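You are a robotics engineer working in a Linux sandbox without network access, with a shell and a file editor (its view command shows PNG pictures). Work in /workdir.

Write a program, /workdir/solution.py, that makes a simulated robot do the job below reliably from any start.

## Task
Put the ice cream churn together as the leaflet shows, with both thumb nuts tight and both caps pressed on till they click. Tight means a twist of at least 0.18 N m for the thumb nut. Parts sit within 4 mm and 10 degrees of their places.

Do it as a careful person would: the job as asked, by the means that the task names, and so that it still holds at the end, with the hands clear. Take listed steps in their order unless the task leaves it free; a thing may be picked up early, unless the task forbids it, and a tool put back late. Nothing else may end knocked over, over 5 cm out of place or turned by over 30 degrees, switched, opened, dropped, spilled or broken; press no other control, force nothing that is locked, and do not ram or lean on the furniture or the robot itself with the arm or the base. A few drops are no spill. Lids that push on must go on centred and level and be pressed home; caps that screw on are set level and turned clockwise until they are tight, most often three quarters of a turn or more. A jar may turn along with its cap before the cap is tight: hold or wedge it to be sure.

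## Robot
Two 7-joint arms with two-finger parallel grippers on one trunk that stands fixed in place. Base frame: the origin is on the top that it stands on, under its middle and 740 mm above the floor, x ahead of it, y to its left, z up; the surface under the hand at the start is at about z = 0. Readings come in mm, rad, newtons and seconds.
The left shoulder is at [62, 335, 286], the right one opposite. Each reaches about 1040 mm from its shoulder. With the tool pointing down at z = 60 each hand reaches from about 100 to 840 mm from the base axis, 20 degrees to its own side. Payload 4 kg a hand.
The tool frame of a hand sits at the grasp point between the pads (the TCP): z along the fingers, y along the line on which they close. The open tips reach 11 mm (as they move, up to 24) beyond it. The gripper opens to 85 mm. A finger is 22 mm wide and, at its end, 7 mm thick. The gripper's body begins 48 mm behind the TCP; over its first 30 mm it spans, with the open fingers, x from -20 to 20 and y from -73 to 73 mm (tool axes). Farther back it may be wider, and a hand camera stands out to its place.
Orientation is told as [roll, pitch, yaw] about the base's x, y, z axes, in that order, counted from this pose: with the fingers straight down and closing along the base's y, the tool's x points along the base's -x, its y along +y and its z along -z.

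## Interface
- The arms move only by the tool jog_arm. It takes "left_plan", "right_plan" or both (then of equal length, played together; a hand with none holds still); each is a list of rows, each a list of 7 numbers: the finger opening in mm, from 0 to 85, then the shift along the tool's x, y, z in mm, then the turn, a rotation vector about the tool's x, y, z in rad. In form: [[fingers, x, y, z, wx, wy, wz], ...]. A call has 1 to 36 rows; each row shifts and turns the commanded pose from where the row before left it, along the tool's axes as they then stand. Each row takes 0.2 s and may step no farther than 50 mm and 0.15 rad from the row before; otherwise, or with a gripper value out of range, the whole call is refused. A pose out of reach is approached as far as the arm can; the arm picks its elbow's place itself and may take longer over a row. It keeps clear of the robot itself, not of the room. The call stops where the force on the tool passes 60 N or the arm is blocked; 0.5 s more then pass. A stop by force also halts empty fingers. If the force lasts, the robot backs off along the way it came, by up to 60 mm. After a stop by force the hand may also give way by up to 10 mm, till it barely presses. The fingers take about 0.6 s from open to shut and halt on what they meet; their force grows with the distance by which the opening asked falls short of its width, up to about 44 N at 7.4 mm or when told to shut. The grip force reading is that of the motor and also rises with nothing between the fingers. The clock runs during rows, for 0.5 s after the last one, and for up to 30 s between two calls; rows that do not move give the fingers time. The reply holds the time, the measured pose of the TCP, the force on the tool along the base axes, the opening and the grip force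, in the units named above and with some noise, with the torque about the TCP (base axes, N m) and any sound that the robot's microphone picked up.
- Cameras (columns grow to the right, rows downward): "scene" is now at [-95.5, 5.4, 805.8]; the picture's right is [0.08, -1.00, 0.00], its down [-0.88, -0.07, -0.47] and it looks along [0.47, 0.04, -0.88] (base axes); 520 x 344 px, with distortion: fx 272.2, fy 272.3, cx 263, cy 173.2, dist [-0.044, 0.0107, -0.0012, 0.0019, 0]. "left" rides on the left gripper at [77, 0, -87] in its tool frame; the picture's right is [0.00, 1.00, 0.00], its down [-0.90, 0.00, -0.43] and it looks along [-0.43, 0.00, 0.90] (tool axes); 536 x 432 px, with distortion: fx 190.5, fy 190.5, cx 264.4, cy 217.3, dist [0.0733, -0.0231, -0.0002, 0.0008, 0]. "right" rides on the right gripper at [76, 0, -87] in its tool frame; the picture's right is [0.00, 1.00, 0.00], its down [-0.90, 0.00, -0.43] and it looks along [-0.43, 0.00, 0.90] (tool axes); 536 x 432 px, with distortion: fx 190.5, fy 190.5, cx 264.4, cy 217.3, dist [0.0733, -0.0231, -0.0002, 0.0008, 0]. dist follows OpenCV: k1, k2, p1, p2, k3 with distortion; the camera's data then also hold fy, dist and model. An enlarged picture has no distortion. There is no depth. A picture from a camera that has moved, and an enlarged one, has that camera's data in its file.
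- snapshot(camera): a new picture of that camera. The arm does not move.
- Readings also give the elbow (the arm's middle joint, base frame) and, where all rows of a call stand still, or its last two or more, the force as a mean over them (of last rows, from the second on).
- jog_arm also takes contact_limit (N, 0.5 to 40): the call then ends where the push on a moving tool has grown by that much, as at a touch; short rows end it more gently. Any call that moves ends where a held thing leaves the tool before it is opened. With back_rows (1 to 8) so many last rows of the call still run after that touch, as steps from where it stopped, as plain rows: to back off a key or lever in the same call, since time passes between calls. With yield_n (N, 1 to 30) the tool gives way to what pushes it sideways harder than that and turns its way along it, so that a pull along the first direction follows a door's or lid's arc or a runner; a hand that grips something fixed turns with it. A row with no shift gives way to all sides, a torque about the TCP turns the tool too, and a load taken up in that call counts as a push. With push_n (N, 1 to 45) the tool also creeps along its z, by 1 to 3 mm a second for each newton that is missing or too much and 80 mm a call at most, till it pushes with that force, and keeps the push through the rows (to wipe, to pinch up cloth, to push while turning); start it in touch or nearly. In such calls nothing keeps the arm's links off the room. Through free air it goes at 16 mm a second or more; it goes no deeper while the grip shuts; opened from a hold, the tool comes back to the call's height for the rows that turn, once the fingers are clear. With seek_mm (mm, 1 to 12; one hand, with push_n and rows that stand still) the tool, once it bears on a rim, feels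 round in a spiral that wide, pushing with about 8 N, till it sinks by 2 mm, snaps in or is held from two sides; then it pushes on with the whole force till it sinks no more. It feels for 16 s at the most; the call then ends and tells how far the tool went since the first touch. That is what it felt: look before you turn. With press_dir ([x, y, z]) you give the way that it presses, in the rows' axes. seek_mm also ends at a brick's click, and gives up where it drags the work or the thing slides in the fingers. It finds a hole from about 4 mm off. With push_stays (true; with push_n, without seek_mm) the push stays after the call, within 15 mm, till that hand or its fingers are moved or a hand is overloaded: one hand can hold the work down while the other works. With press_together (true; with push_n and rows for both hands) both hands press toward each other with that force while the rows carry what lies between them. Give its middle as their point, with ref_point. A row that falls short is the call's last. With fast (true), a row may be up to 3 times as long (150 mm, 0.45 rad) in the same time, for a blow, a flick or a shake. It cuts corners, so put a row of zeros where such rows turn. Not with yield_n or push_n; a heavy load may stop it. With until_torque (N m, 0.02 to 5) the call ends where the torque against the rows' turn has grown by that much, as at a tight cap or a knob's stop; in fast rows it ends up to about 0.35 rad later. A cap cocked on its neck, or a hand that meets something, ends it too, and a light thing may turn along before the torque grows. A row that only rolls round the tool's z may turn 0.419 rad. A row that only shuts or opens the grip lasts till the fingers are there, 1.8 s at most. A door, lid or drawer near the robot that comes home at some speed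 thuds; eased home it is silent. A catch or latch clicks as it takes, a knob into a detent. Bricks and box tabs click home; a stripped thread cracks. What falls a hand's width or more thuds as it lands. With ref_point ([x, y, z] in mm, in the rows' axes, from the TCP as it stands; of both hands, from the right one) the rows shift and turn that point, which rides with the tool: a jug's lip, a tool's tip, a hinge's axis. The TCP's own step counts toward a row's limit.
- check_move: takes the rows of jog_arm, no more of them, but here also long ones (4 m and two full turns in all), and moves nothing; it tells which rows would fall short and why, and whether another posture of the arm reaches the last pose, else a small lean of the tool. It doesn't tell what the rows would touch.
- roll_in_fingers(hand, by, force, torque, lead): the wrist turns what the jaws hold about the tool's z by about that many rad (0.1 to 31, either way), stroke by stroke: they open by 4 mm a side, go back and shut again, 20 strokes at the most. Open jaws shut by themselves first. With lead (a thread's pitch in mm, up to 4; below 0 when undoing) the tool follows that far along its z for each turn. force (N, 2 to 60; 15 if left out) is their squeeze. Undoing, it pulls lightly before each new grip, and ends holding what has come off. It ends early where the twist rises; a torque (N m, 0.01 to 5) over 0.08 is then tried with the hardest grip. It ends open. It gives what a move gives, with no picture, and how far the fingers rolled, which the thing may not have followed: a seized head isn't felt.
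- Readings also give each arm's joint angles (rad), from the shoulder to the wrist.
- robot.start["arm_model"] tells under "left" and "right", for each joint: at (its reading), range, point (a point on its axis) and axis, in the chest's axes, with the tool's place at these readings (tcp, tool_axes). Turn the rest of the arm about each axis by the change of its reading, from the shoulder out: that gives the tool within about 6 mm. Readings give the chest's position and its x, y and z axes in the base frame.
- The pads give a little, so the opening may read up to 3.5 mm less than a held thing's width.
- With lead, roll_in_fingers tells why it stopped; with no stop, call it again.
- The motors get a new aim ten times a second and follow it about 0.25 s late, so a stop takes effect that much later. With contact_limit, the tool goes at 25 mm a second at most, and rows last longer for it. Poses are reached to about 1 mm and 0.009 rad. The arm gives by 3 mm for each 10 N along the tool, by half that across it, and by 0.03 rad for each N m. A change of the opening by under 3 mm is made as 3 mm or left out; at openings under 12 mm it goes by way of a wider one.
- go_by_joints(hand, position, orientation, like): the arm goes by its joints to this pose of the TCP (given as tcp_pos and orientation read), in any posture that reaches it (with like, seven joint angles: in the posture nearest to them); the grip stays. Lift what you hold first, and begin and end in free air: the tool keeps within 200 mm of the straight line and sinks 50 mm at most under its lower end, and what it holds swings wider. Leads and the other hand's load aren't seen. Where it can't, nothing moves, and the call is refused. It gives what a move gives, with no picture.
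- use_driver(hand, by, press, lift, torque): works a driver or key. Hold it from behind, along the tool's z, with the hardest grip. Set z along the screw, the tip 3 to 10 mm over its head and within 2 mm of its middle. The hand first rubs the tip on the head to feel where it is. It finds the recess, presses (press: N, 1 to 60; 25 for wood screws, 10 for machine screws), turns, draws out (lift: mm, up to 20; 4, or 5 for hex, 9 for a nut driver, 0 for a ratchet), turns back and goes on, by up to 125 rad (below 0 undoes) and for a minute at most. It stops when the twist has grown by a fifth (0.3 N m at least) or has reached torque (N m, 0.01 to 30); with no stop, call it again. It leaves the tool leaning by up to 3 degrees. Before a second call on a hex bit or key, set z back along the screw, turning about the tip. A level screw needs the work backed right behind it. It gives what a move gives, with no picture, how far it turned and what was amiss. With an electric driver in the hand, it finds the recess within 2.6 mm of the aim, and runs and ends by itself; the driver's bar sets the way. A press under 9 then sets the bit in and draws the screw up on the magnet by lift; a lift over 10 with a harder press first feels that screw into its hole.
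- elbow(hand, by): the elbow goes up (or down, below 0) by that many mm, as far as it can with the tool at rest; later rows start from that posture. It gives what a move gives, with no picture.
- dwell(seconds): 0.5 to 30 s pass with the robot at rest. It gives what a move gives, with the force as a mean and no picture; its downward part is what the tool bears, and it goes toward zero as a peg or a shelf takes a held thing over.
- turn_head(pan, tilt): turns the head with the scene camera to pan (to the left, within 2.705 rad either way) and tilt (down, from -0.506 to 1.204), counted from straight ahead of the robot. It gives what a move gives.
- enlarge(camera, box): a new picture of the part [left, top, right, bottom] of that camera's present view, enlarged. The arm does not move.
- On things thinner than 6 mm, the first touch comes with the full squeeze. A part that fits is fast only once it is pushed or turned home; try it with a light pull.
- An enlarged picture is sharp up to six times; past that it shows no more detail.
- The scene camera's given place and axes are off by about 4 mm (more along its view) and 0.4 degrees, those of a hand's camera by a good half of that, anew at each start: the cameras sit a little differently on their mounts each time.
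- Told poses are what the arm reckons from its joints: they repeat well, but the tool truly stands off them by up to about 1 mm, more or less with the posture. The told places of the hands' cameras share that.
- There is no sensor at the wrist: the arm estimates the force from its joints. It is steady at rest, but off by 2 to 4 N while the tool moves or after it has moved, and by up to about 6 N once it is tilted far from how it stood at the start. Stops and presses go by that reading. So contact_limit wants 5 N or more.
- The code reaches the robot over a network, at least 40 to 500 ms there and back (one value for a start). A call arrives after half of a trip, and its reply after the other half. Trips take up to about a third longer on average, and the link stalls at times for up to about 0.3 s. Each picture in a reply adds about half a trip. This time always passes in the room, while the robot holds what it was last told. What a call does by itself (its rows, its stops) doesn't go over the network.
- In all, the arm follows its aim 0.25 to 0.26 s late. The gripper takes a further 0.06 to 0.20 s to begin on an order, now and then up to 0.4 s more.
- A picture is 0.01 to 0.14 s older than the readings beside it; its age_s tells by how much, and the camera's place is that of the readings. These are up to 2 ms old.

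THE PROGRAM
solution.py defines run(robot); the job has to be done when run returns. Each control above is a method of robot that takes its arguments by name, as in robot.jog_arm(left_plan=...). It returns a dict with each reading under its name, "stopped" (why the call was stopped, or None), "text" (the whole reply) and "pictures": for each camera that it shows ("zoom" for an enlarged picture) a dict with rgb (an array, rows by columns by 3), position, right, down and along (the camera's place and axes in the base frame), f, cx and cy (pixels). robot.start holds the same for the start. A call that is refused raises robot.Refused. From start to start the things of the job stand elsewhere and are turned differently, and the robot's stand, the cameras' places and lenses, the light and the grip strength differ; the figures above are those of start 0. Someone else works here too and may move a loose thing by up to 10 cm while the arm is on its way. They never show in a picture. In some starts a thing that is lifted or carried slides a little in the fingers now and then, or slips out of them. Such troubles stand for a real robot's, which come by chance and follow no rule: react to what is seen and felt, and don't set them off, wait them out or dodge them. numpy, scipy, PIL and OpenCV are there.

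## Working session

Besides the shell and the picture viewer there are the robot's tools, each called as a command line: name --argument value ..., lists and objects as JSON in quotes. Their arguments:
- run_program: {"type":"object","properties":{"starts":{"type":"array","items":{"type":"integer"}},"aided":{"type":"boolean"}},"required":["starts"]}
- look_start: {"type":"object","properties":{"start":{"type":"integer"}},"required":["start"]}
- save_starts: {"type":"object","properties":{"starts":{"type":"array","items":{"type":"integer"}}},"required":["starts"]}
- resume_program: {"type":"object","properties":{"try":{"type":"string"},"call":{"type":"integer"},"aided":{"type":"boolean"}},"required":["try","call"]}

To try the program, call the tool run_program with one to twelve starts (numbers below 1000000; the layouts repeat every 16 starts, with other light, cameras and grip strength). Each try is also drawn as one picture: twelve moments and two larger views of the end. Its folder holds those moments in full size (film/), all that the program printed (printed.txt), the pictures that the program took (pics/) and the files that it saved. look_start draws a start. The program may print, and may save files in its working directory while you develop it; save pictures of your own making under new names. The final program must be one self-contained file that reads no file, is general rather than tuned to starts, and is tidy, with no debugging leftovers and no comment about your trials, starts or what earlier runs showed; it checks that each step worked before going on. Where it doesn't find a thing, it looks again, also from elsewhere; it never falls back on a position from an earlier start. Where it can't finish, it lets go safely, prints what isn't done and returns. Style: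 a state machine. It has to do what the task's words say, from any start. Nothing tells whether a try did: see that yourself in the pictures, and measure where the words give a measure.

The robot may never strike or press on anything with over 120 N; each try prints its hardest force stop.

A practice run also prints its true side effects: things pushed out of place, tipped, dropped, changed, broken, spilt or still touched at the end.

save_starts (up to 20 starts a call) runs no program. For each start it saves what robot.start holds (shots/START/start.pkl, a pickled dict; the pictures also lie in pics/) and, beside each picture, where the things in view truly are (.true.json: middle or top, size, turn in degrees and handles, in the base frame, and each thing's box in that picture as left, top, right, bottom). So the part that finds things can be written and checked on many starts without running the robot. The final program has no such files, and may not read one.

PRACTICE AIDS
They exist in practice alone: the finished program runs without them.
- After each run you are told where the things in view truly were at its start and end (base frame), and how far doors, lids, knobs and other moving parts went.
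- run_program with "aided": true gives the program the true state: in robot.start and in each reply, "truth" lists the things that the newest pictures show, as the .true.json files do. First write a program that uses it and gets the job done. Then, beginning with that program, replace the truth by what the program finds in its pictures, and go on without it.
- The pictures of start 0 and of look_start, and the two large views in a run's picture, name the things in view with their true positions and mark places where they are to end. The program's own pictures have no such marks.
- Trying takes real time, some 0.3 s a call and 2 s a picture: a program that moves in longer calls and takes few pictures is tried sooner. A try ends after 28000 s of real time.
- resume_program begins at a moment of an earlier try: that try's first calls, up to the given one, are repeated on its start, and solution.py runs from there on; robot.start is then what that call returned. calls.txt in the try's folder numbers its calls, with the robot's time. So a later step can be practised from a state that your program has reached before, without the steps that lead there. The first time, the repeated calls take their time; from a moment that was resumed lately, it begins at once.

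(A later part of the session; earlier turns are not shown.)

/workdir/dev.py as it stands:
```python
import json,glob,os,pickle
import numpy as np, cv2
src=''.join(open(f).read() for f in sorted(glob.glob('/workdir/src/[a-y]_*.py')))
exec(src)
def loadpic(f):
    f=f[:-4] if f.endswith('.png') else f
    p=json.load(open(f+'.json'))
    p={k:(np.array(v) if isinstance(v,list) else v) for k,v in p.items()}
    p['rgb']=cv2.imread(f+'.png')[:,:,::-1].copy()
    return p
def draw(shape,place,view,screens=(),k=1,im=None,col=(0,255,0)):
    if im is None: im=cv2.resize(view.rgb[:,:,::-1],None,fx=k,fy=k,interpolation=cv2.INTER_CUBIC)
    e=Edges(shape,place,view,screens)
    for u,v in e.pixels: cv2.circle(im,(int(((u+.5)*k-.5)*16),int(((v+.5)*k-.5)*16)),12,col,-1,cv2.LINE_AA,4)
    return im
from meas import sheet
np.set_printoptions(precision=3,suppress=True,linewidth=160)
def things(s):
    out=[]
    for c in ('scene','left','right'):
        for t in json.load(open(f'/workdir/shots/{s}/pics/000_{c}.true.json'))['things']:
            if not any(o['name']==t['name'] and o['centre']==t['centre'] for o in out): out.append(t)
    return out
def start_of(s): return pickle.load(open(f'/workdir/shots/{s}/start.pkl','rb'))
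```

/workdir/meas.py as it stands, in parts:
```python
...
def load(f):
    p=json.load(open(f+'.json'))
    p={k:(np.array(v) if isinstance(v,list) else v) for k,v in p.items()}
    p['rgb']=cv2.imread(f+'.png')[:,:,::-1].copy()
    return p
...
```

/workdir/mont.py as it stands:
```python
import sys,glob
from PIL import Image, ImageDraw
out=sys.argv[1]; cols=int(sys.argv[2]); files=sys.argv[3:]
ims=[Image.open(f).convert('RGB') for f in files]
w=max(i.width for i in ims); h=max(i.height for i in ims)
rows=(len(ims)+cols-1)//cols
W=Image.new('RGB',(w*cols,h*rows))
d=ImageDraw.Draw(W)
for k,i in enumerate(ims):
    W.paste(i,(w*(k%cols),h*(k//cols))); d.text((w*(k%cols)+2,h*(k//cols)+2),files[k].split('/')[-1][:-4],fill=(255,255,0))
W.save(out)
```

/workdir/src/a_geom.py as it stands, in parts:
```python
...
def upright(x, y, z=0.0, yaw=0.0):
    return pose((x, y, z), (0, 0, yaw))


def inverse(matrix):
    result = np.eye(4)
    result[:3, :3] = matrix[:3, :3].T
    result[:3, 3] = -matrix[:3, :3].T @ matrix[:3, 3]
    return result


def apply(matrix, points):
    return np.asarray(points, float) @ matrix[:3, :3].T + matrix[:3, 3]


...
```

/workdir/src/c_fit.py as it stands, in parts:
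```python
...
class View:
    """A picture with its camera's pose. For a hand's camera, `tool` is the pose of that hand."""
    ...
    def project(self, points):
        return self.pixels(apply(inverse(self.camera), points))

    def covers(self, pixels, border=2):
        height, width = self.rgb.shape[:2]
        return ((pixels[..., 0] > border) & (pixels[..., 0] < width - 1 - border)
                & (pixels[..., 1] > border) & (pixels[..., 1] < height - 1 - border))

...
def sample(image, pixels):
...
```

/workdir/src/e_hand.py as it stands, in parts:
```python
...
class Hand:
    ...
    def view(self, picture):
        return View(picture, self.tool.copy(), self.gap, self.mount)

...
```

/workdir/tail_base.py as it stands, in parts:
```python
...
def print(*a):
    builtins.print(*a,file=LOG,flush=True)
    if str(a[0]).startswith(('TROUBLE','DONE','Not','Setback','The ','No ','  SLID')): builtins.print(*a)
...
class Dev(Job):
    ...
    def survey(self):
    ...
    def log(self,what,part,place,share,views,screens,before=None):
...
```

run_program --starts '[40,41,42,43,44,45,46,47]' --aided true

```text
start 40: the program ran to its end; ended at 25 s after 52 calls; force stops 0; side effects: none; picture: runs/033_start40/film.png
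truly, at the start (base frame, mm): churn tub middle [209.0, -209.0, 81.0], turned -90.0 degrees; cream can middle [331.0, 11.0, 53.0], turned -178.0 degrees; dasher shaft middle [235.0, 150.0, 83.0], turned -90.0 degrees; can lid middle [142.0, 20.0, 13.0], turned 92.0 degrees; wooden scraper middle [70.0, 150.0, 51.0], turned -90.0 degrees; wooden scraper middle [130.0, 150.0, 51.0], turned -90.0 degrees; bridge bar middle [238.0, -477.0, 5.0], turned -96.0 degrees; bearing collar middle [131.0, -707.0, 4.0], turned -178.0 degrees; crank arm middle [60.0, -146.0, 37.0], turned 50.0 degrees; crank grip middle [301.0, -665.0, 25.0], turned 67.0 degrees; thumb nut middle [377.0, -172.0, 8.0], turned 63.0 degrees; thumb nut middle [99.0, -595.0, 8.0], turned -14.0 degrees; shaft cap middle [90.0, -547.0, 9.0], turned 124.0 degrees; grip cap middle [171.0, -533.0, 8.0], turned 124.0 degrees
truly, at the end (base frame, mm): churn tub middle [209.0, -209.0, 81.0], turned -90.0 degrees; cream can middle [331.0, 11.0, 53.0], turned -178.0 degrees; dasher shaft middle [235.0, 150.0, 83.0], turned -90.0 degrees; can lid middle [142.0, 20.0, 13.0], turned 92.0 degrees; wooden scraper middle [70.0, 150.0, 51.0], turned -90.0 degrees; wooden scraper middle [130.0, 150.0, 51.0], turned -90.0 degrees; bridge bar middle [238.0, -477.0, 5.0], turned -96.0 degrees; bearing collar middle [131.0, -707.0, 4.0], turned -178.0 degrees; crank arm middle [60.0, -146.0, 37.0], turned 50.0 degrees; crank grip middle [301.0, -665.0, 25.0], turned 67.0 degrees; thumb nut middle [377.0, -172.0, 8.0], turned 63.0 degrees; thumb nut middle [99.0, -595.0, 8.0], turned -14.0 degrees; shaft cap middle [90.0, -547.0, 9.0], turned 124.0 degrees; grip cap middle [171.0, -533.0, 8.0], turned 124.0 degrees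; leaflet middle [487.0, -463.0, 133.0], turned -99.0 degrees

start 41: the program ran to its end; ended at 34 s after 52 calls; force stops 0; side effects: none; picture: runs/033_start41/film.png
truly, at the start (base frame, mm): churn tub middle [446.0, 58.0, 81.0], turned -42.0 degrees; cream can middle [226.0, -7.0, 53.0], turned 173.0 degrees; dasher shaft middle [117.0, -117.0, 83.0], turned 45.0 degrees; can lid middle [369.0, -164.0, 13.0], turned -67.0 degrees; wooden scraper middle [233.0, -233.0, 51.0], turned 45.0 degrees; wooden scraper middle [191.0, -191.0, 51.0], turned 45.0 degrees; bridge bar middle [652.0, 358.0, 5.0], turned -105.0 degrees; bearing collar middle [629.0, 57.0, 4.0], turned 74.0 degrees; crank arm middle [602.0, 143.0, 37.0], turned -27.0 degrees; crank grip middle [509.0, 263.0, 25.0], turned -31.0 degrees; thumb nut middle [249.0, 178.0, 8.0], turned 7.0 degrees; thumb nut middle [725.0, 184.0, 8.0], turned 97.0 degrees; shaft cap middle [474.0, 309.0, 9.0], turned -134.0 degrees; grip cap middle [670.0, 84.0, 8.0], turned 26.0 degrees; leaflet middle [340.0, 488.0, 133.0], turned 40.0 degrees
truly, at the end (base frame, mm): churn tub middle [446.0, 58.0, 81.0], turned -42.0 degrees; cream can middle [226.0, -7.0, 53.0], turned 173.0 degrees; dasher shaft middle [117.0, -117.0, 83.0], turned 45.0 degrees; can lid middle [369.0, -164.0, 13.0], turned -67.0 degrees; wooden scraper middle [233.0, -233.0, 51.0], turned 45.0 degrees; wooden scraper middle [191.0, -191.0, 51.0], turned 45.0 degrees; bridge bar middle [652.0, 358.0, 5.0], turned -105.0 degrees; bearing collar middle [629.0, 57.0, 4.0], turned 74.0 degrees; crank arm middle [602.0, 143.0, 37.0], turned -27.0 degrees; crank grip middle [509.0, 263.0, 25.0], turned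 -31.0 degrees; thumb nut middle [249.0, 178.0, 8.0], turned 7.0 degrees; thumb nut middle [725.0, 184.0, 8.0], turned 97.0 degrees; shaft cap middle [474.0, 309.0, 9.0], turned -134.0 degrees; grip cap middle [670.0, 84.0, 8.0], turned 26.0 degrees; leaflet middle [340.0, 488.0, 133.0], turned 40.0 degrees

start 42: the program ran to its end; ended at 35 s after 52 calls; force stops 0; side effects: none; picture: runs/033_start42/film.png
truly, at the start (base frame, mm): churn tub middle [315.0, -21.0, 81.0], turned -43.0 degrees; cream can middle [146.0, 168.0, 53.0], turned 123.0 degrees; dasher shaft middle [11.0, -152.0, 83.0], turned 45.0 degrees; can lid middle [220.0, -207.0, 13.0], turned 31.0 degrees; wooden scraper middle [127.0, -269.0, 51.0], turned 45.0 degrees; wooden scraper middle [85.0, -226.0, 51.0], turned 45.0 degrees; bridge bar middle [366.0, 283.0, 5.0], turned 41.0 degrees; bearing collar middle [571.0, 104.0, 4.0], turned 32.0 degrees; crank arm middle [615.0, 201.0, 37.0], turned 179.0 degrees; crank grip middle [499.0, 214.0, 25.0], turned 129.0 degrees; thumb nut middle [497.0, 146.0, 8.0], turned -119.0 degrees; thumb nut middle [739.0, 337.0, 8.0], turned 10.0 degrees; shaft cap middle [389.0, 157.0, 9.0], turned -79.0 degrees; grip cap middle [592.0, 292.0, 8.0], turned 168.0 degrees; leaflet middle [339.0, 502.0, 133.0], turned 45.0 degrees
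truly, at the end (base frame, mm): churn tub middle [315.0, -21.0, 81.0], turned -43.0 degrees; cream can middle [146.0, 168.0, 53.0], turned 123.0 degrees; dasher shaft middle [11.0, -152.0, 83.0], turned 45.0 degrees; can lid middle [220.0, -207.0, 13.0], turned 31.0 degrees; wooden scraper middle [127.0, -269.0, 51.0], turned 45.0 degrees; wooden scraper middle [85.0, -226.0, 51.0], turned 45.0 degrees; bridge bar middle [366.0, 283.0, 5.0], turned 41.0 degrees; bearing collar middle [571.0, 104.0, 4.0], turned 32.0 degrees; crank arm middle [615.0, 201.0, 37.0], turned 179.0 degrees; crank grip middle [499.0, 214.0, 25.0], turned 129.0 degrees; thumb nut middle [497.0, 146.0, 8.0], turned -119.0 degrees; thumb nut middle [739.0, 337.0, 8.0], turned 10.0 degrees; shaft cap middle [389.0, 157.0, 9.0], turned -79.0 degrees; grip cap middle [592.0, 292.0, 8.0], turned 168.0 degrees; leaflet middle [339.0, 502.0, 133.0], turned 45.0 degrees

start 43: the program ran to its end; ended at 38 s after 52 calls; force stops 0; side effects: none; picture: runs/033_start43/film.png
truly, at the start (base frame, mm): churn tub middle [388.0, 63.0, 81.0], turned 41.0 degrees; cream can middle [166.0, -28.0, 53.0], turned -118.0 degrees; dasher shaft middle [81.0, -152.0, 83.0], turned 45.0 degrees; can lid middle [307.0, -208.0, 13.0], turned -63.0 degrees; wooden scraper middle [198.0, -269.0, 51.0], turned 45.0 degrees; wooden scraper middle [156.0, -226.0, 51.0], turned 45.0 degrees; bridge bar middle [363.0, 231.0, 5.0], turned 45.0 degrees; bearing collar middle [553.0, 244.0, 4.0], turned 179.0 degrees; crank arm middle [543.0, 349.0, 37.0], turned -14.0 degrees; crank grip middle [529.0, -9.0, 25.0], turned -22.0 degrees; thumb nut middle [663.0, 88.0, 8.0], turned -109.0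 degrees; thumb nut middle [476.0, 240.0, 8.0], turned -34.0 degrees; shaft cap middle [792.0, 254.0, 9.0], turned -145.0 degrees; grip cap middle [678.0, 359.0, 8.0], turned 44.0 degrees; leaflet middle [394.0, 514.0, 133.0], turned 44.0 degrees
truly, at the end (base frame, mm): churn tub middle [388.0, 63.0, 81.0], turned 41.0 degrees; cream can middle [166.0, -28.0, 53.0], turned -118.0 degrees; dasher shaft middle [81.0, -152.0, 83.0], turned 45.0 degrees; can lid middle [307.0, -208.0, 13.0], turned -63.0 degrees; wooden scraper middle [198.0, -269.0, 51.0], turned 45.0 degrees; wooden scraper middle [156.0, -226.0, 51.0], turned 45.0 degrees; bridge bar middle [363.0, 231.0, 5.0], turned 45.0 degrees; bearing collar middle [553.0, 244.0, 4.0], turned 179.0 degrees; crank arm middle [543.0, 349.0, 37.0], turned -14.0 degrees; crank grip middle [529.0, -9.0, 25.0], turned -22.0 degrees; thumb nut middle [663.0, 88.0, 8.0], turned -109.0 degrees; thumb nut middle [476.0, 240.0, 8.0], turned -34.0 degrees; shaft cap middle [792.0, 254.0, 9.0], turned -145.0 degrees; grip cap middle [678.0, 359.0, 8.0], turned 44.0 degrees; leaflet middle [394.0, 514.0, 133.0], turned 44.0 degrees

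start 44: the program ran to its end; ended at 48 s after 52 calls; force stops 0; side effects: none; picture: runs/033_start44/film.png
truly, at the start (base frame, mm): churn tub middle [426.0, 32.0, 81.0], turned -132.0 degrees; cream can middle [235.0, -64.0, 53.0], turned 93.0 degrees; dasher shaft middle [81.0, -81.0, 83.0], turned 45.0 degrees; can lid middle [207.0, 154.0, 13.0], turned 101.0 degrees; wooden scraper middle [198.0, -198.0, 51.0], turned 45.0 degrees; wooden scraper middle [156.0, -156.0, 51.0], turned 45.0 degrees; bridge bar middle [485.0, 401.0, 5.0], turned 36.0 degrees; bearing collar middle [380.0, 305.0, 4.0], turned 46.0 degrees; crank arm middle [682.0, 277.0, 37.0], turned 20.0 degrees; crank grip middle [562.0, 303.0, 25.0], turned -73.0 degrees; thumb nut middle [657.0, 454.0, 8.0], turned 40.0 degrees; thumb nut middle [321.0, 251.0, 8.0], turned 163.0 degrees; shaft cap middle [406.0, 240.0, 9.0], turned 56.0 degrees; grip cap middle [511.0, 270.0, 8.0], turned 174.0 degrees; leaflet middle [290.0, 524.0, 133.0], turned 50.0 degrees
truly, at the end (base frame, mm): churn tub middle [426.0, 32.0, 81.0], turned -132.0 degrees; cream can middle [235.0, -64.0, 53.0], turned 93.0 degrees; dasher shaft middle [81.0, -81.0, 83.0], turned 45.0 degrees; can lid middle [207.0, 154.0, 13.0], turned 101.0 degrees; wooden scraper middle [198.0, -198.0, 51.0], turned 45.0 degrees; wooden scraper middle [156.0, -156.0, 51.0], turned 45.0 degrees; bridge bar middle [485.0, 401.0, 5.0], turned 36.0 degrees; bearing collar middle [380.0, 305.0, 4.0], turned 46.0 degrees; crank arm middle [682.0, 277.0, 37.0], turned 20.0 degrees; crank grip middle [562.0, 303.0, 25.0], turned -73.0 degrees; thumb nut middle [657.0, 454.0, 8.0], turned 40.0 degrees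; thumb nut middle [321.0, 251.0, 8.0], turned 163.0 degrees; shaft cap middle [406.0, 240.0, 9.0], turned 56.0 degrees; grip cap middle [511.0, 270.0, 8.0], turned 174.0 degrees; leaflet middle [290.0, 524.0, 133.0], turned 50.0 degrees

start 45: the program ran to its end; ended at 32 s after 52 calls; force stops 0; side effects: none; picture: runs/033_start45/film.png
truly, at the start (base frame, mm): churn tub middle [364.0, 60.0, 81.0], turned 45.0 degrees; cream can middle [153.0, -13.0, 53.0], turned 66.0 degrees; dasher shaft middle [81.0, -152.0, 83.0], turned 45.0 degrees; can lid middle [311.0, -177.0, 13.0], turned 129.0 degrees; wooden scraper middle [198.0, -269.0, 51.0], turned 45.0 degrees; wooden scraper middle [156.0, -226.0, 51.0], turned 45.0 degrees; bridge bar middle [553.0, 294.0, 5.0], turned 37.0 degrees; bearing collar middle [639.0, 180.0, 4.0], turned -157.0 degrees; crank arm middle [744.0, 293.0, 37.0], turned 31.0 degrees; crank grip middle [572.0, 206.0, 25.0], turned 173.0 degrees; thumb nut middle [329.0, 197.0, 8.0], turned -61.0 degrees; thumb nut middle [727.0, 174.0, 8.0], turned -55.0 degrees; shaft cap middle [627.0, 276.0, 9.0], turned -37.0 degrees; grip cap middle [549.0, 43.0, 8.0], turned -143.0 degrees; leaflet middle [403.0, 499.0, 133.0], turned 60.0 degrees
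truly, at the end (base frame, mm): churn tub middle [364.0, 60.0, 81.0], turned 45.0 degrees; cream can middle [153.0, -13.0, 53.0], turned 66.0 degrees; dasher shaft middle [81.0, -152.0, 83.0], turned 45.0 degrees; can lid middle [311.0, -177.0, 13.0], turned 129.0 degrees; wooden scraper middle [198.0, -269.0, 51.0], turned 45.0 degrees; wooden scraper middle [156.0, -226.0, 51.0], turned 45.0 degrees; bridge bar middle [553.0, 294.0, 5.0], turned 37.0 degrees; bearing collar middle [639.0, 180.0, 4.0], turned -157.0 degrees; crank arm middle [744.0, 293.0, 37.0], turned 31.0 degrees; crank grip middle [572.0, 206.0, 25.0], turned 173.0 degrees; thumb nut middle [329.0, 197.0, 8.0], turned -61.0 degrees; thumb nut middle [727.0, 174.0, 8.0], turned -55.0 degrees; shaft cap middle [627.0, 276.0, 9.0], turned -37.0 degrees; grip cap middle [549.0, 43.0, 8.0], turned -143.0 degrees; leaflet middle [403.0, 499.0, 133.0], turned 60.0 degrees

start 46: the program ran to its end; ended at 40 s after 52 calls; force stops 0; side effects: none; picture: runs/033_start46/film.png
truly, at the start (base frame, mm): churn tub middle [392.0, 53.0, 81.0], turned 53.0 degrees; cream can middle [142.0, 63.0, 53.0], turned -68.0 degrees; dasher shaft middle [81.0, -152.0, 83.0], turned 45.0 degrees; can lid middle [247.0, -80.0, 13.0], turned -39.0 degrees; wooden scraper middle [198.0, -269.0, 51.0], turned 45.0 degrees; wooden scraper middle [156.0, -226.0, 51.0], turned 45.0 degrees; bridge bar middle [369.0, 256.0, 5.0], turned 51.0 degrees; bearing collar middle [518.0, 146.0, 4.0], turned -30.0 degrees; crank arm middle [450.0, -110.0, 37.0], turned 12.0 degrees; crank grip middle [597.0, 443.0, 25.0], turned -33.0 degrees; thumb nut middle [518.0, -43.0, 8.0], turned -20.0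 degrees; thumb nut middle [583.0, 129.0, 8.0], turned 111.0 degrees; shaft cap middle [747.0, 230.0, 9.0], turned -81.0 degrees; grip cap middle [481.0, 199.0, 8.0], turned -41.0 degrees; leaflet middle [369.0, 497.0, 133.0], turned 44.0 degrees
truly, at the end (base frame, mm): churn tub middle [392.0, 53.0, 81.0], turned 53.0 degrees; cream can middle [142.0, 63.0, 53.0], turned -68.0 degrees; dasher shaft middle [81.0, -152.0, 83.0], turned 45.0 degrees; can lid middle [247.0, -80.0, 13.0], turned -39.0 degrees; wooden scraper middle [198.0, -269.0, 51.0], turned 45.0 degrees; wooden scraper middle [156.0, -226.0, 51.0], turned 45.0 degrees; bridge bar middle [369.0, 256.0, 5.0], turned 51.0 degrees; bearing collar middle [518.0, 146.0, 4.0], turned -30.0 degrees; crank arm middle [450.0, -110.0, 37.0], turned 12.0 degrees; crank grip middle [597.0, 443.0, 25.0], turned -33.0 degrees; thumb nut middle [518.0, -43.0, 8.0], turned -20.0 degrees; thumb nut middle [583.0, 129.0, 8.0], turned 111.0 degrees; shaft cap middle [747.0, 230.0, 9.0], turned -81.0 degrees; grip cap middle [481.0, 199.0, 8.0], turned -41.0 degrees; leaflet middle [369.0, 497.0, 133.0], turned 44.0 degrees

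start 47: the program ran to its end; ended at 33 s after 52 calls; force stops 0; side effects: none; picture: runs/033_start47/film.png
truly, at the start (base frame, mm): churn tub middle [432.0, 55.0, 81.0], turned -139.0 degrees; cream can middle [200.0, 100.0, 53.0], turned 66.0 degrees; dasher shaft middle [81.0, -81.0, 83.0], turned 45.0 degrees; can lid middle [264.0, -70.0, 13.0], turned -154.0 degrees; wooden scraper middle [198.0, -198.0, 51.0], turned 45.0 degrees; wooden scraper middle [156.0, -156.0, 51.0], turned 45.0 degrees; bridge bar middle [456.0, 425.0, 5.0], turned -149.0 degrees; bearing collar middle [531.0, 334.0, 4.0], turned -106.0 degrees; crank arm middle [735.0, 514.0, 37.0], turned 131.0 degrees; crank grip middle [692.0, 241.0, 25.0], turned 15.0 degrees; thumb nut middle [492.0, 294.0, 8.0], turned -87.0 degrees; thumb nut middle [626.0, 294.0, 8.0], turned 12.0 degrees; shaft cap middle [321.0, 197.0, 9.0], turned -45.0 degrees; grip cap middle [762.0, 340.0, 8.0], turned -25.0 degrees; leaflet middle [291.0, 512.0, 133.0], turned 43.0 degrees
truly, at the end (base frame, mm): churn tub middle [432.0, 55.0, 81.0], turned -139.0 degrees; cream can middle [200.0, 100.0, 53.0], turned 66.0 degrees; dasher shaft middle [81.0, -81.0, 83.0], turned 45.0 degrees; can lid middle [264.0, -70.0, 13.0], turned -154.0 degrees; wooden scraper middle [198.0, -198.0, 51.0], turned 45.0 degrees; wooden scraper middle [156.0, -156.0, 51.0], turned 45.0 degrees; bridge bar middle [456.0, 425.0, 5.0], turned -149.0 degrees; bearing collar middle [531.0, 334.0, 4.0], turned -106.0 degrees; crank arm middle [735.0, 514.0, 37.0], turned 131.0 degrees; crank grip middle [692.0, 241.0, 25.0], turned 15.0 degrees; thumb nut middle [492.0, 294.0, 8.0], turned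 -87.0 degrees; thumb nut middle [626.0, 294.0, 8.0], turned 12.0 degrees; shaft cap middle [321.0, 197.0, 9.0], turned -45.0 degrees; grip cap middle [762.0, 340.0, 8.0], turned -25.0 degrees; leaflet middle [291.0, 512.0, 133.0], turned 43.0 degrees
```

```bash
cd /workdir && cat > sv.py <<'E'
from dev import *
def survey_data(s):
    f=glob.glob(f'/workdir/runs/03[23]_start{s}/survey.pkl')[0]
    d=pickle.load(open(f,'rb'))
    ts=[]
    for t in d['truth']:
        if not any(o['name']==t['name'] and np.linalg.norm(np.subtract(o['centre'],t['centre']))<5 for o in ts): ts.append(t)
    d['things']=ts
    return d
E
python3 - <<'E'
from sv import *
rows=[]
for s in (33,38,40):
    d=survey_data(s)
    rows.append(np.hstack([cv2.resize(v['pic']['rgb'],(400,265 if v['cam']=='scene' else 322))[:265] for v in d['views']]))
    print(s,[(v['cam'],round(v['pic']['f'],1),v['pic']['rgb'].shape) for v in d['views']][::3])
cv2.imwrite('m.png',np.vstack(rows)[:,:,::-1])
b,z=d['views'][0]['zooms'][0]; print(b,{k:v for k,v in z.items() if k!='rgb'},z['rgb'].shape); print({k:v for k,v in d['views'][0]['pic'].items() if k!='rgb'})
E
```

```text
33 [('scene', 233.4, (344, 520, 3)), ('left', 190.5, (432, 536, 3))]
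38 [('scene', 286.4, (344, 520, 3)), ('left', 190.5, (432, 536, 3))]
40 [('scene', 259.4, (344, 520, 3)), ('left', 190.5, (432, 536, 3))]
[0, 0, 177, 117] {'position': array([-96.4,  -0. , 804.8]), 'right': array([-0.001, -1.   ,  0.   ]), 'down': array([-0.892,  0.   , -0.453]), 'along': array([ 0.453, -0.   , -0.892]), 'f': 711.1, 'cx': 757.6, 'cy': 498.8, 'age_s': 0.036} (347, 520, 3)
{'position': array([-96.4,  -0. , 804.8]), 'right': array([-0.001, -1.   ,  0.   ]), 'down': array([-0.892,  0.001, -0.453]), 'along': array([ 0.453, -0.   , -0.892]), 'f': 259.4, 'cx': 263.0, 'cy': 173.2, 'fy': 259.4, 'dist': array([-0.044,  0.011, -0.001,  0.002,  0.   ]), 'model': 'radial', 'age_s': 0.023}
```

View /workdir/m.png

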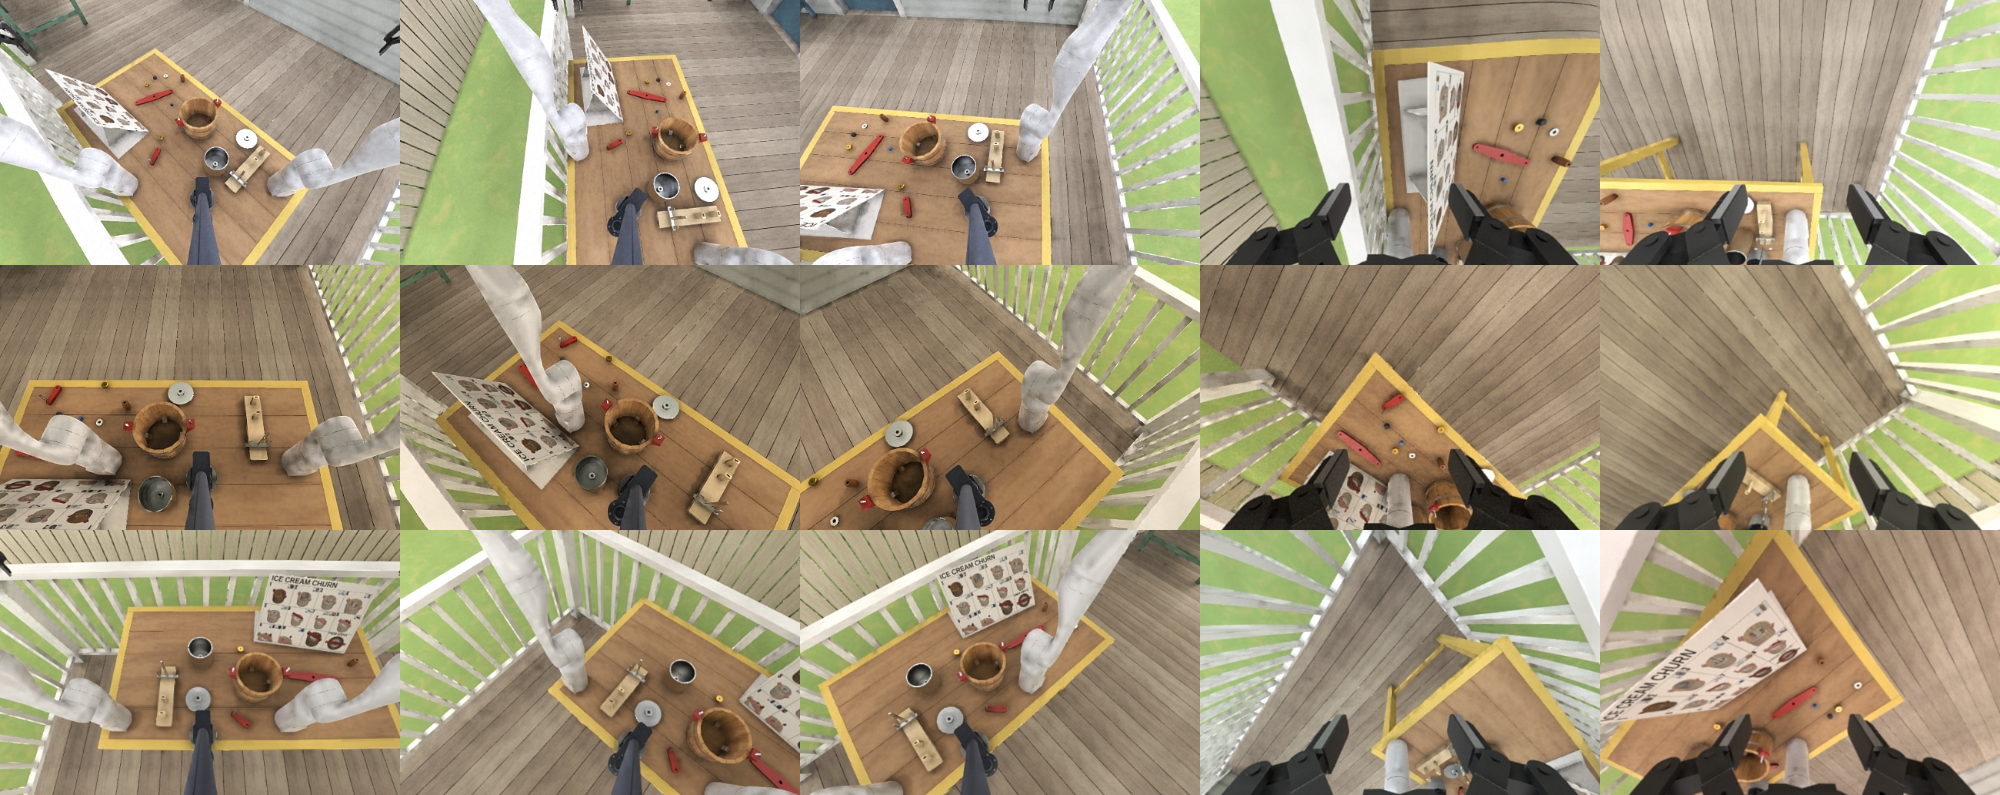

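```bash
cd /workdir && cat > u1.py <<'E'
from sv import *
def topdown(view,z,step=3,lo=(-700,-1000),hi=(1100,1000)):
    X,Y=np.meshgrid(np.arange(lo[0],hi[0],step),np.arange(lo[1],hi[1],step),indexing='ij')
    P=np.stack([X,Y,np.full(X.shape,z)],-1).astype(float)
    px=view.project(P); ok=view.covers(px)&(apply(inverse(view.camera),P)[...,2]>50)
    return sample(view.rgb.astype(np.float32),px)*ok[...,None],ok,P
def feats(rgb):
    l=np.log(rgb+8.0); return np.stack([l.mean(-1),l[...,0]-l[...,1],l[...,2]-l[...,1]],-1)
if __name__=='__main__':
  NAMES={'churn tub':[(100,8,138),(-100,8,138)],'cream can':[(0,0,100)],'can lid':[(30,0,10),(-30,0,10),(0,30,10)],'wooden scraper':[(0,0,40)],'bridge bar':[(50,0,10),(-50,0,10)],'bearing collar':[(9,0,8),(-9,0,8)],'crank arm':[(-10,0,15)],'crank grip':[(0,0,25)],'thumb nut':[(8,0,16),(-8,0,16)],'shaft cap':[(0,0,12)],'grip cap':[(0,0,10)],'dasher shaft':[(20,0,34),(-20,0,34)]}
  st={k:[] for k in NAMES}; tabs=[]
  for s in range(32,48):
    d=survey_data(s)
    v=View(d['views'][0]['pic']); im,ok,P=topdown(v,0)
    F=feats(im); near_=ok&(np.hypot(P[...,0],P[...,1])<260)&(np.hypot(P[...,0],P[...,1])>80)
    f=F[near_]; ref=np.median(f[f[:,1]>np.percentile(f[:,1],35)],0)
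    tabs.append(ref)
    G=F-ref
    if s in (33,38,40,36):
        cv2.imwrite(f'td{s}.png',np.hstack([im[:,:,::-1],np.clip(128+G*[80,300,200],0,255)*ok[...,None]])[::-1,::-1])
    for t in d['things']:
        if t['name'] in NAMES:
            pl=upright(*t['centre'][:2],t['foot_top_z'][0],np.radians(t['yaw']))
            for b,z in d['views'][0]['zooms']:
                zv=View(z); px=zv.project(apply(pl,NAMES[t['name']]))
                if zv.covers(px,5).all(): st[t['name']]+=list(feats(sample(cv2.GaussianBlur(zv.rgb.astype(np.float32),(0,0),1),px))-ref); break
  print(np.array(tabs).round(2).T)
  for k,v in st.items(): print(f'{k:16s}',len(v),np.percentile(v,[10,50,90],axis=0).T.round(2).tolist())
E
python3 u1.py && python3 mont.py m.png 2 td33.png td38.png td40.png td36.png && python3 -c "
import cv2;i=cv2.imread('/workdir/m.png');cv2.imwrite('/workdir/m.png',cv2.resize(i,None,fx=.65,fy=.65,interpolation=cv2.INTER_AREA))"
```

```text
[[ 4.8   4.97  4.69  4.64  4.81  4.73  4.66  4.9   4.73  4.81  4.91  4.81  4.84  4.91  4.77  4.74]
 [ 0.21  0.21  0.21  0.24  0.19  0.23  0.28  0.21  0.25  0.28  0.23  0.22  0.15  0.25  0.23  0.18]
 [-0.26 -0.24 -0.23 -0.27 -0.24 -0.28 -0.36 -0.27 -0.31 -0.32 -0.28 -0.28 -0.27 -0.32 -0.26 -0.23]]
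churn tub        20 [[-0.48, -0.32, -0.11], [0.28, 0.52, 0.67], [0.13, 0.19, 0.21]]
cream can        16 [[-0.24, -0.07, 0.16], [-0.26, -0.25, -0.24], [0.26, 0.28, 0.3]]
can lid          48 [[0.18, 0.64, 0.82], [-0.27, -0.24, -0.21], [0.23, 0.27, 0.29]]
wooden scraper   32 [[0.05, 0.22, 0.44], [-0.12, -0.08, -0.05], [-0.04, -0.0, 0.06]]
bridge bar       30 [[-0.42, -0.29, 0.32], [0.0, 0.72, 0.79], [0.15, 0.17, 0.26]]
bearing collar   32 [[-0.08, 0.52, 0.67], [-0.23, -0.19, 0.0], [-0.09, 0.22, 0.26]]
crank arm        16 [[-0.46, -0.29, 0.07], [0.3, 0.65, 0.82], [0.13, 0.18, 0.22]]
crank grip       16 [[-0.62, -0.43, -0.18], [0.17, 0.19, 0.22], [-0.21, -0.18, -0.09]]
thumb nut        64 [[-0.63, -0.17, 0.37], [-0.09, 0.01, 0.16], [-0.51, -0.42, -0.01]]
shaft cap        16 [[-0.87, -0.58, -0.25], [-0.23, -0.22, -0.1], [0.15, 0.26, 0.29]]
grip cap         16 [[-0.59, -0.18, 0.18], [-0.6, -0.53, -0.03], [0.05, 0.69, 0.72]]
dasher shaft     24 [[0.18, 0.35, 0.69], [-0.26, -0.23, -0.19], [0.21, 0.24, 0.27]][ WARN:0@0.531] global loadsave.cpp:1063 imwrite_ Unsupported depth image for selected encoder is fallbacked to CV_8U.
```

View /workdir/m.png

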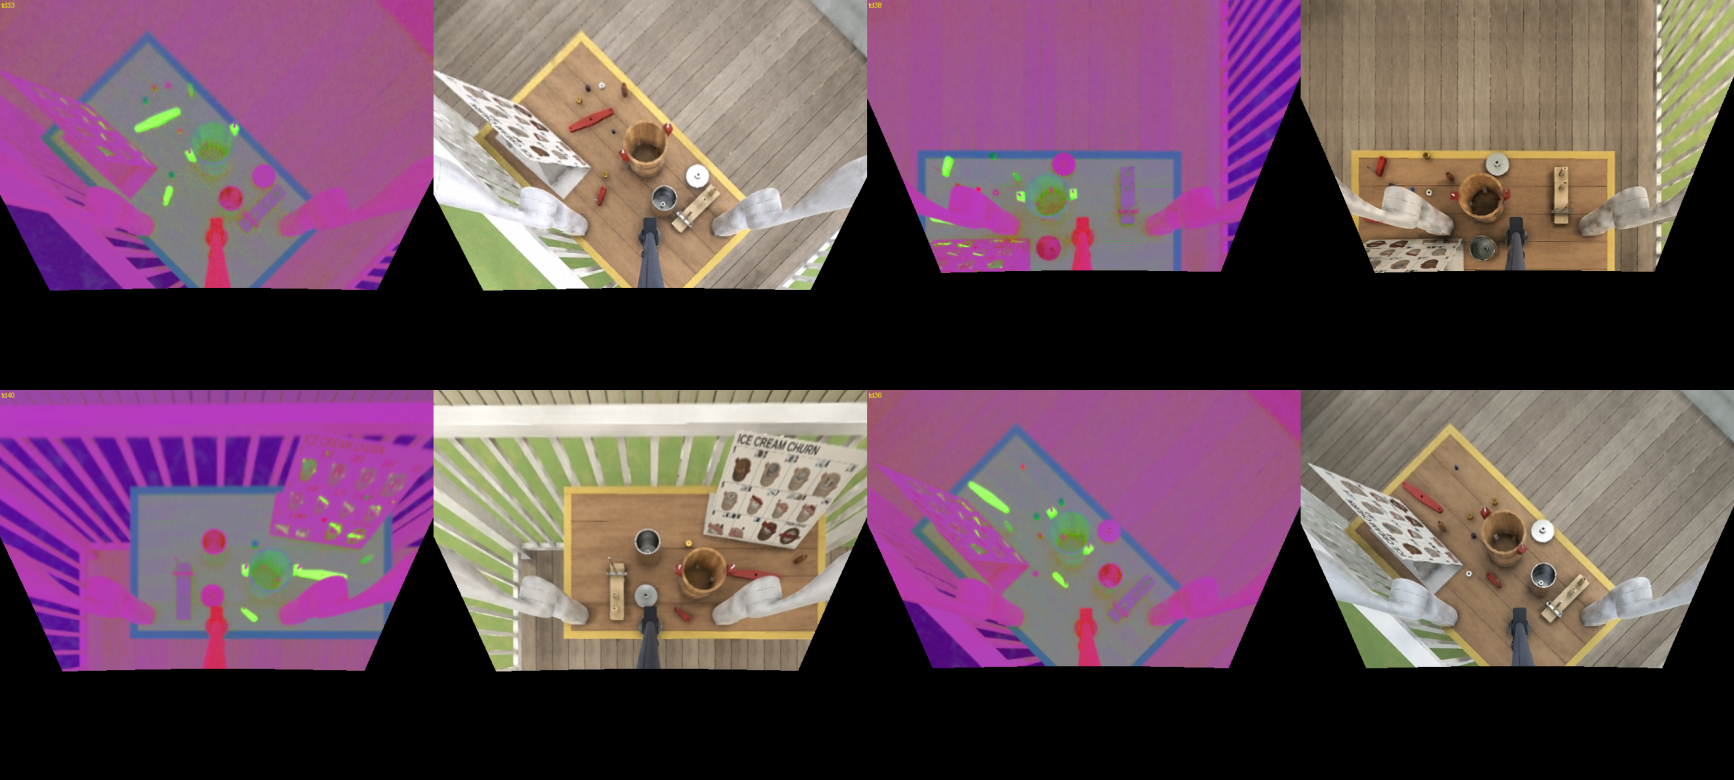

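```bash
cd /workdir && cp -r src src_old2 && cat > u2.py <<'E'
from u1 import *
# colours of border, floor, rack, paper; leaflet and rack geometry overlays
st={k:[] for k in ('rack','paper','border')}
ims=[]
for s in range(32,48):
    d=survey_data(s)
    v=View(d['views'][0]['pic']); im,ok,P=topdown(v,0)
    F=feats(im); near_=ok&(np.hypot(P[...,0],P[...,1])<260)&(np.hypot(P[...,0],P[...,1])>80)
    f=F[near_]; ref=np.median(f[f[:,1]>np.percentile(f[:,1],35)],0)
    T={t['name']:t for t in d['things']}
    da=T['dasher shaft']; way=np.subtract(T['wooden scraper']['centre'],da['centre']); rack=upright(*da['centre'][:2],0,np.arctan2(way[1],way[0]))
    col=lambda pts:feats(sample(v.rgb.astype(np.float32),v.project(pts)))-ref
    st['rack']+=list(col(apply(rack,[(x,y,22) for x in (-30,40,60,80,135,195) for y in (-20,20)])))
    lf=upright(*T['leaflet']['centre'][:2],0,np.radians(T['leaflet']['yaw']))
    st['paper']+=list(col(apply(lf,[(x,-96+z/1.8,z) for x in (-200,-100,0,100,200) for z in (8,90,170)])))
    G=(F-ref)[ok]; y=G[(G[:,2]<-0.2)&(G[:,1]>-0.17)&(G[:,0]>0.05)]; st['border'].append(np.median(y,0))
    if s in (33,40,44):
        k=3 if s!=40 else 4
        hv=View(d['views'][k]['pic']); 
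        for w in (v,hv):
            o=cv2.resize(w.rgb[:,:,::-1],None,fx=2,fy=2,interpolation=cv2.INTER_CUBIC)
            for pl,pts in ((lf,[(-210,-96,0),(210,-96,0),(210,51,265),(-210,51,265)]),(lf,[(-210,-96,0),(210,-96,0),(210,96,0),(-210,96,0)]),(rack,[(-50,-30,22),(210,-30,22),(210,30,22),(-50,30,22)])):
                for p in w.project(apply(pl,pts)): cv2.circle(o,(int(p[0]*2+.5),int(p[1]*2+.5)),3,(0,0,255),-1)
            c=w.project(apply(lf,(0,0,100)))*2; x0=int(np.clip(c[0]-300,0,o.shape[1]-600)); y0=int(np.clip(c[1]-280,0,o.shape[0]-560))
            ims.append(o[y0:y0+560,x0:x0+600])
        print(T['leaflet'])
for k,v in st.items(): print(f'{k:16s}',len(v),np.percentile(v,[10,50,90],axis=0).T.round(2).tolist())
cv2.imwrite('m.png',cv2.resize(np.vstack([np.hstack(ims[0::2]),np.hstack(ims[1::2])]),None,fx=.8,fy=.8))
E
python3 u2.py
```

```text
{'name': 'leaflet', 'centre': [390.0, 488.0, 133.0], 'size': [420.0, 193.0, 265.0], 'yaw': 48.0, 'tilt': 0, 'foot_top_z': [0.0, 265.0]}Traceback (most recent call last):
  File "/workdir/u2.py", line 14, in <module>
    lf=upright(*T['leaflet']['centre'][:2],0,np.radians(T['leaflet']['yaw']))
                ~^^^^^^^^^^^
KeyError: 'leaflet'
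```

View /workdir/m.png

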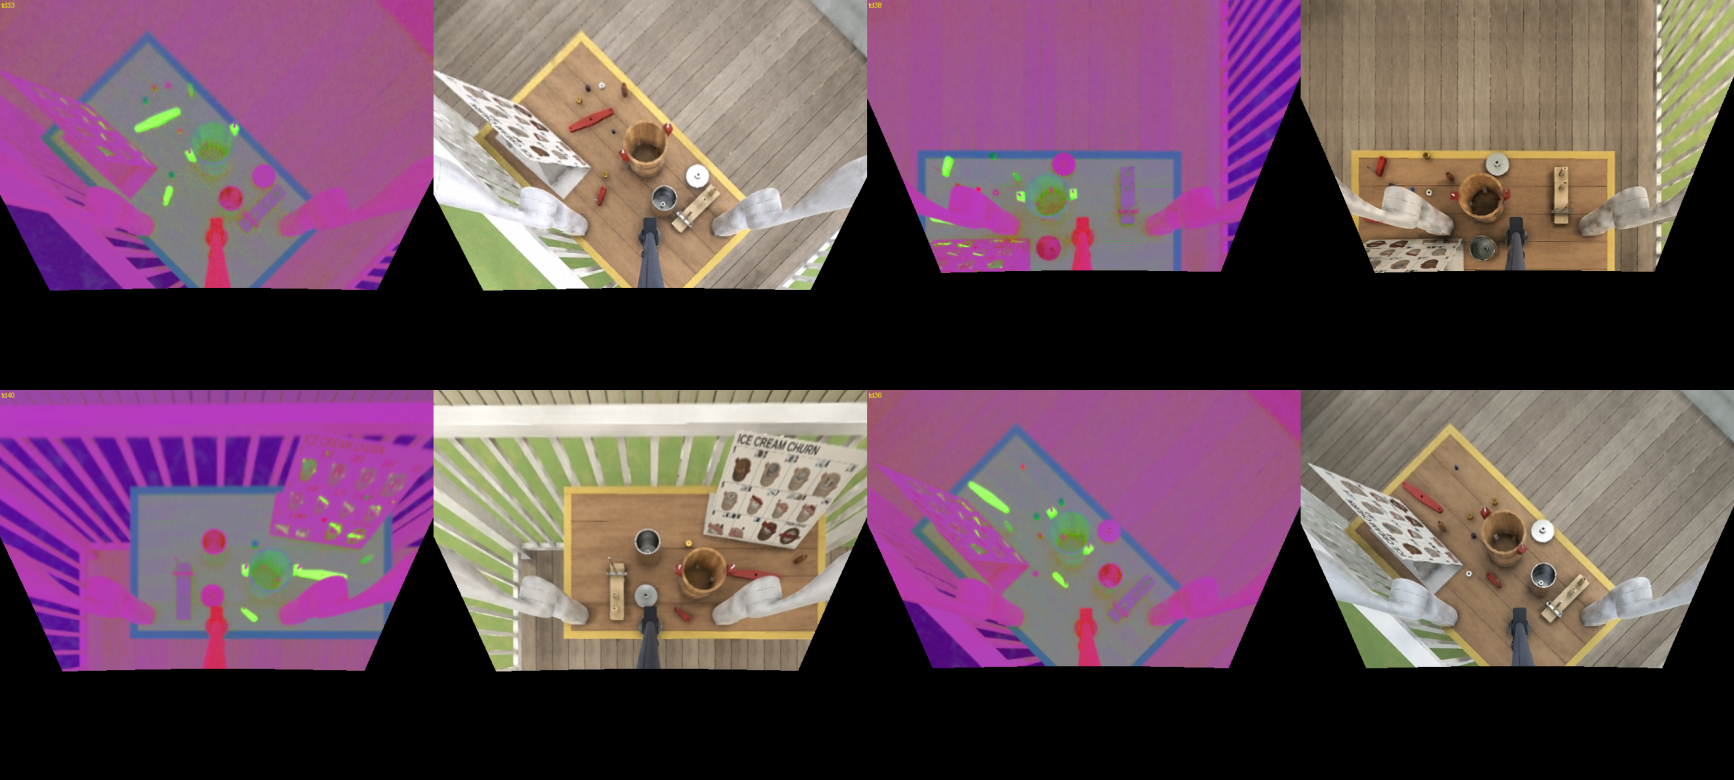

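```bash
cd /workdir && sed -i "s/^    lf=upright/    if 'leaflet' not in T: continue\n    lf=upright/" u2.py && python3 u2.py
```

```text
{'name': 'leaflet', 'centre': [390.0, 488.0, 133.0], 'size': [420.0, 193.0, 265.0], 'yaw': 48.0, 'tilt': 0, 'foot_top_z': [0.0, 265.0]}
{'name': 'leaflet', 'centre': [487.0, -463.0, 133.0], 'size': [420.0, 193.0, 265.0], 'yaw': -99.0, 'tilt': 0, 'foot_top_z': [0.0, 265.0]}
{'name': 'leaflet', 'centre': [290.0, 524.0, 133.0], 'size': [420.0, 193.0, 265.0], 'yaw': 50.0, 'tilt': 0, 'foot_top_z': [0.0, 265.0]}
rack             192 [[0.19, 0.36, 0.5], [-0.12, -0.11, -0.09], [0.03, 0.06, 0.08]]
paper            210 [[0.12, 0.48, 0.59], [-0.21, -0.19, -0.14], [0.17, 0.22, 0.23]]
border           14 [[0.28, 0.32, 0.35], [-0.09, -0.09, -0.08], [-0.28, -0.27, -0.25]]
```

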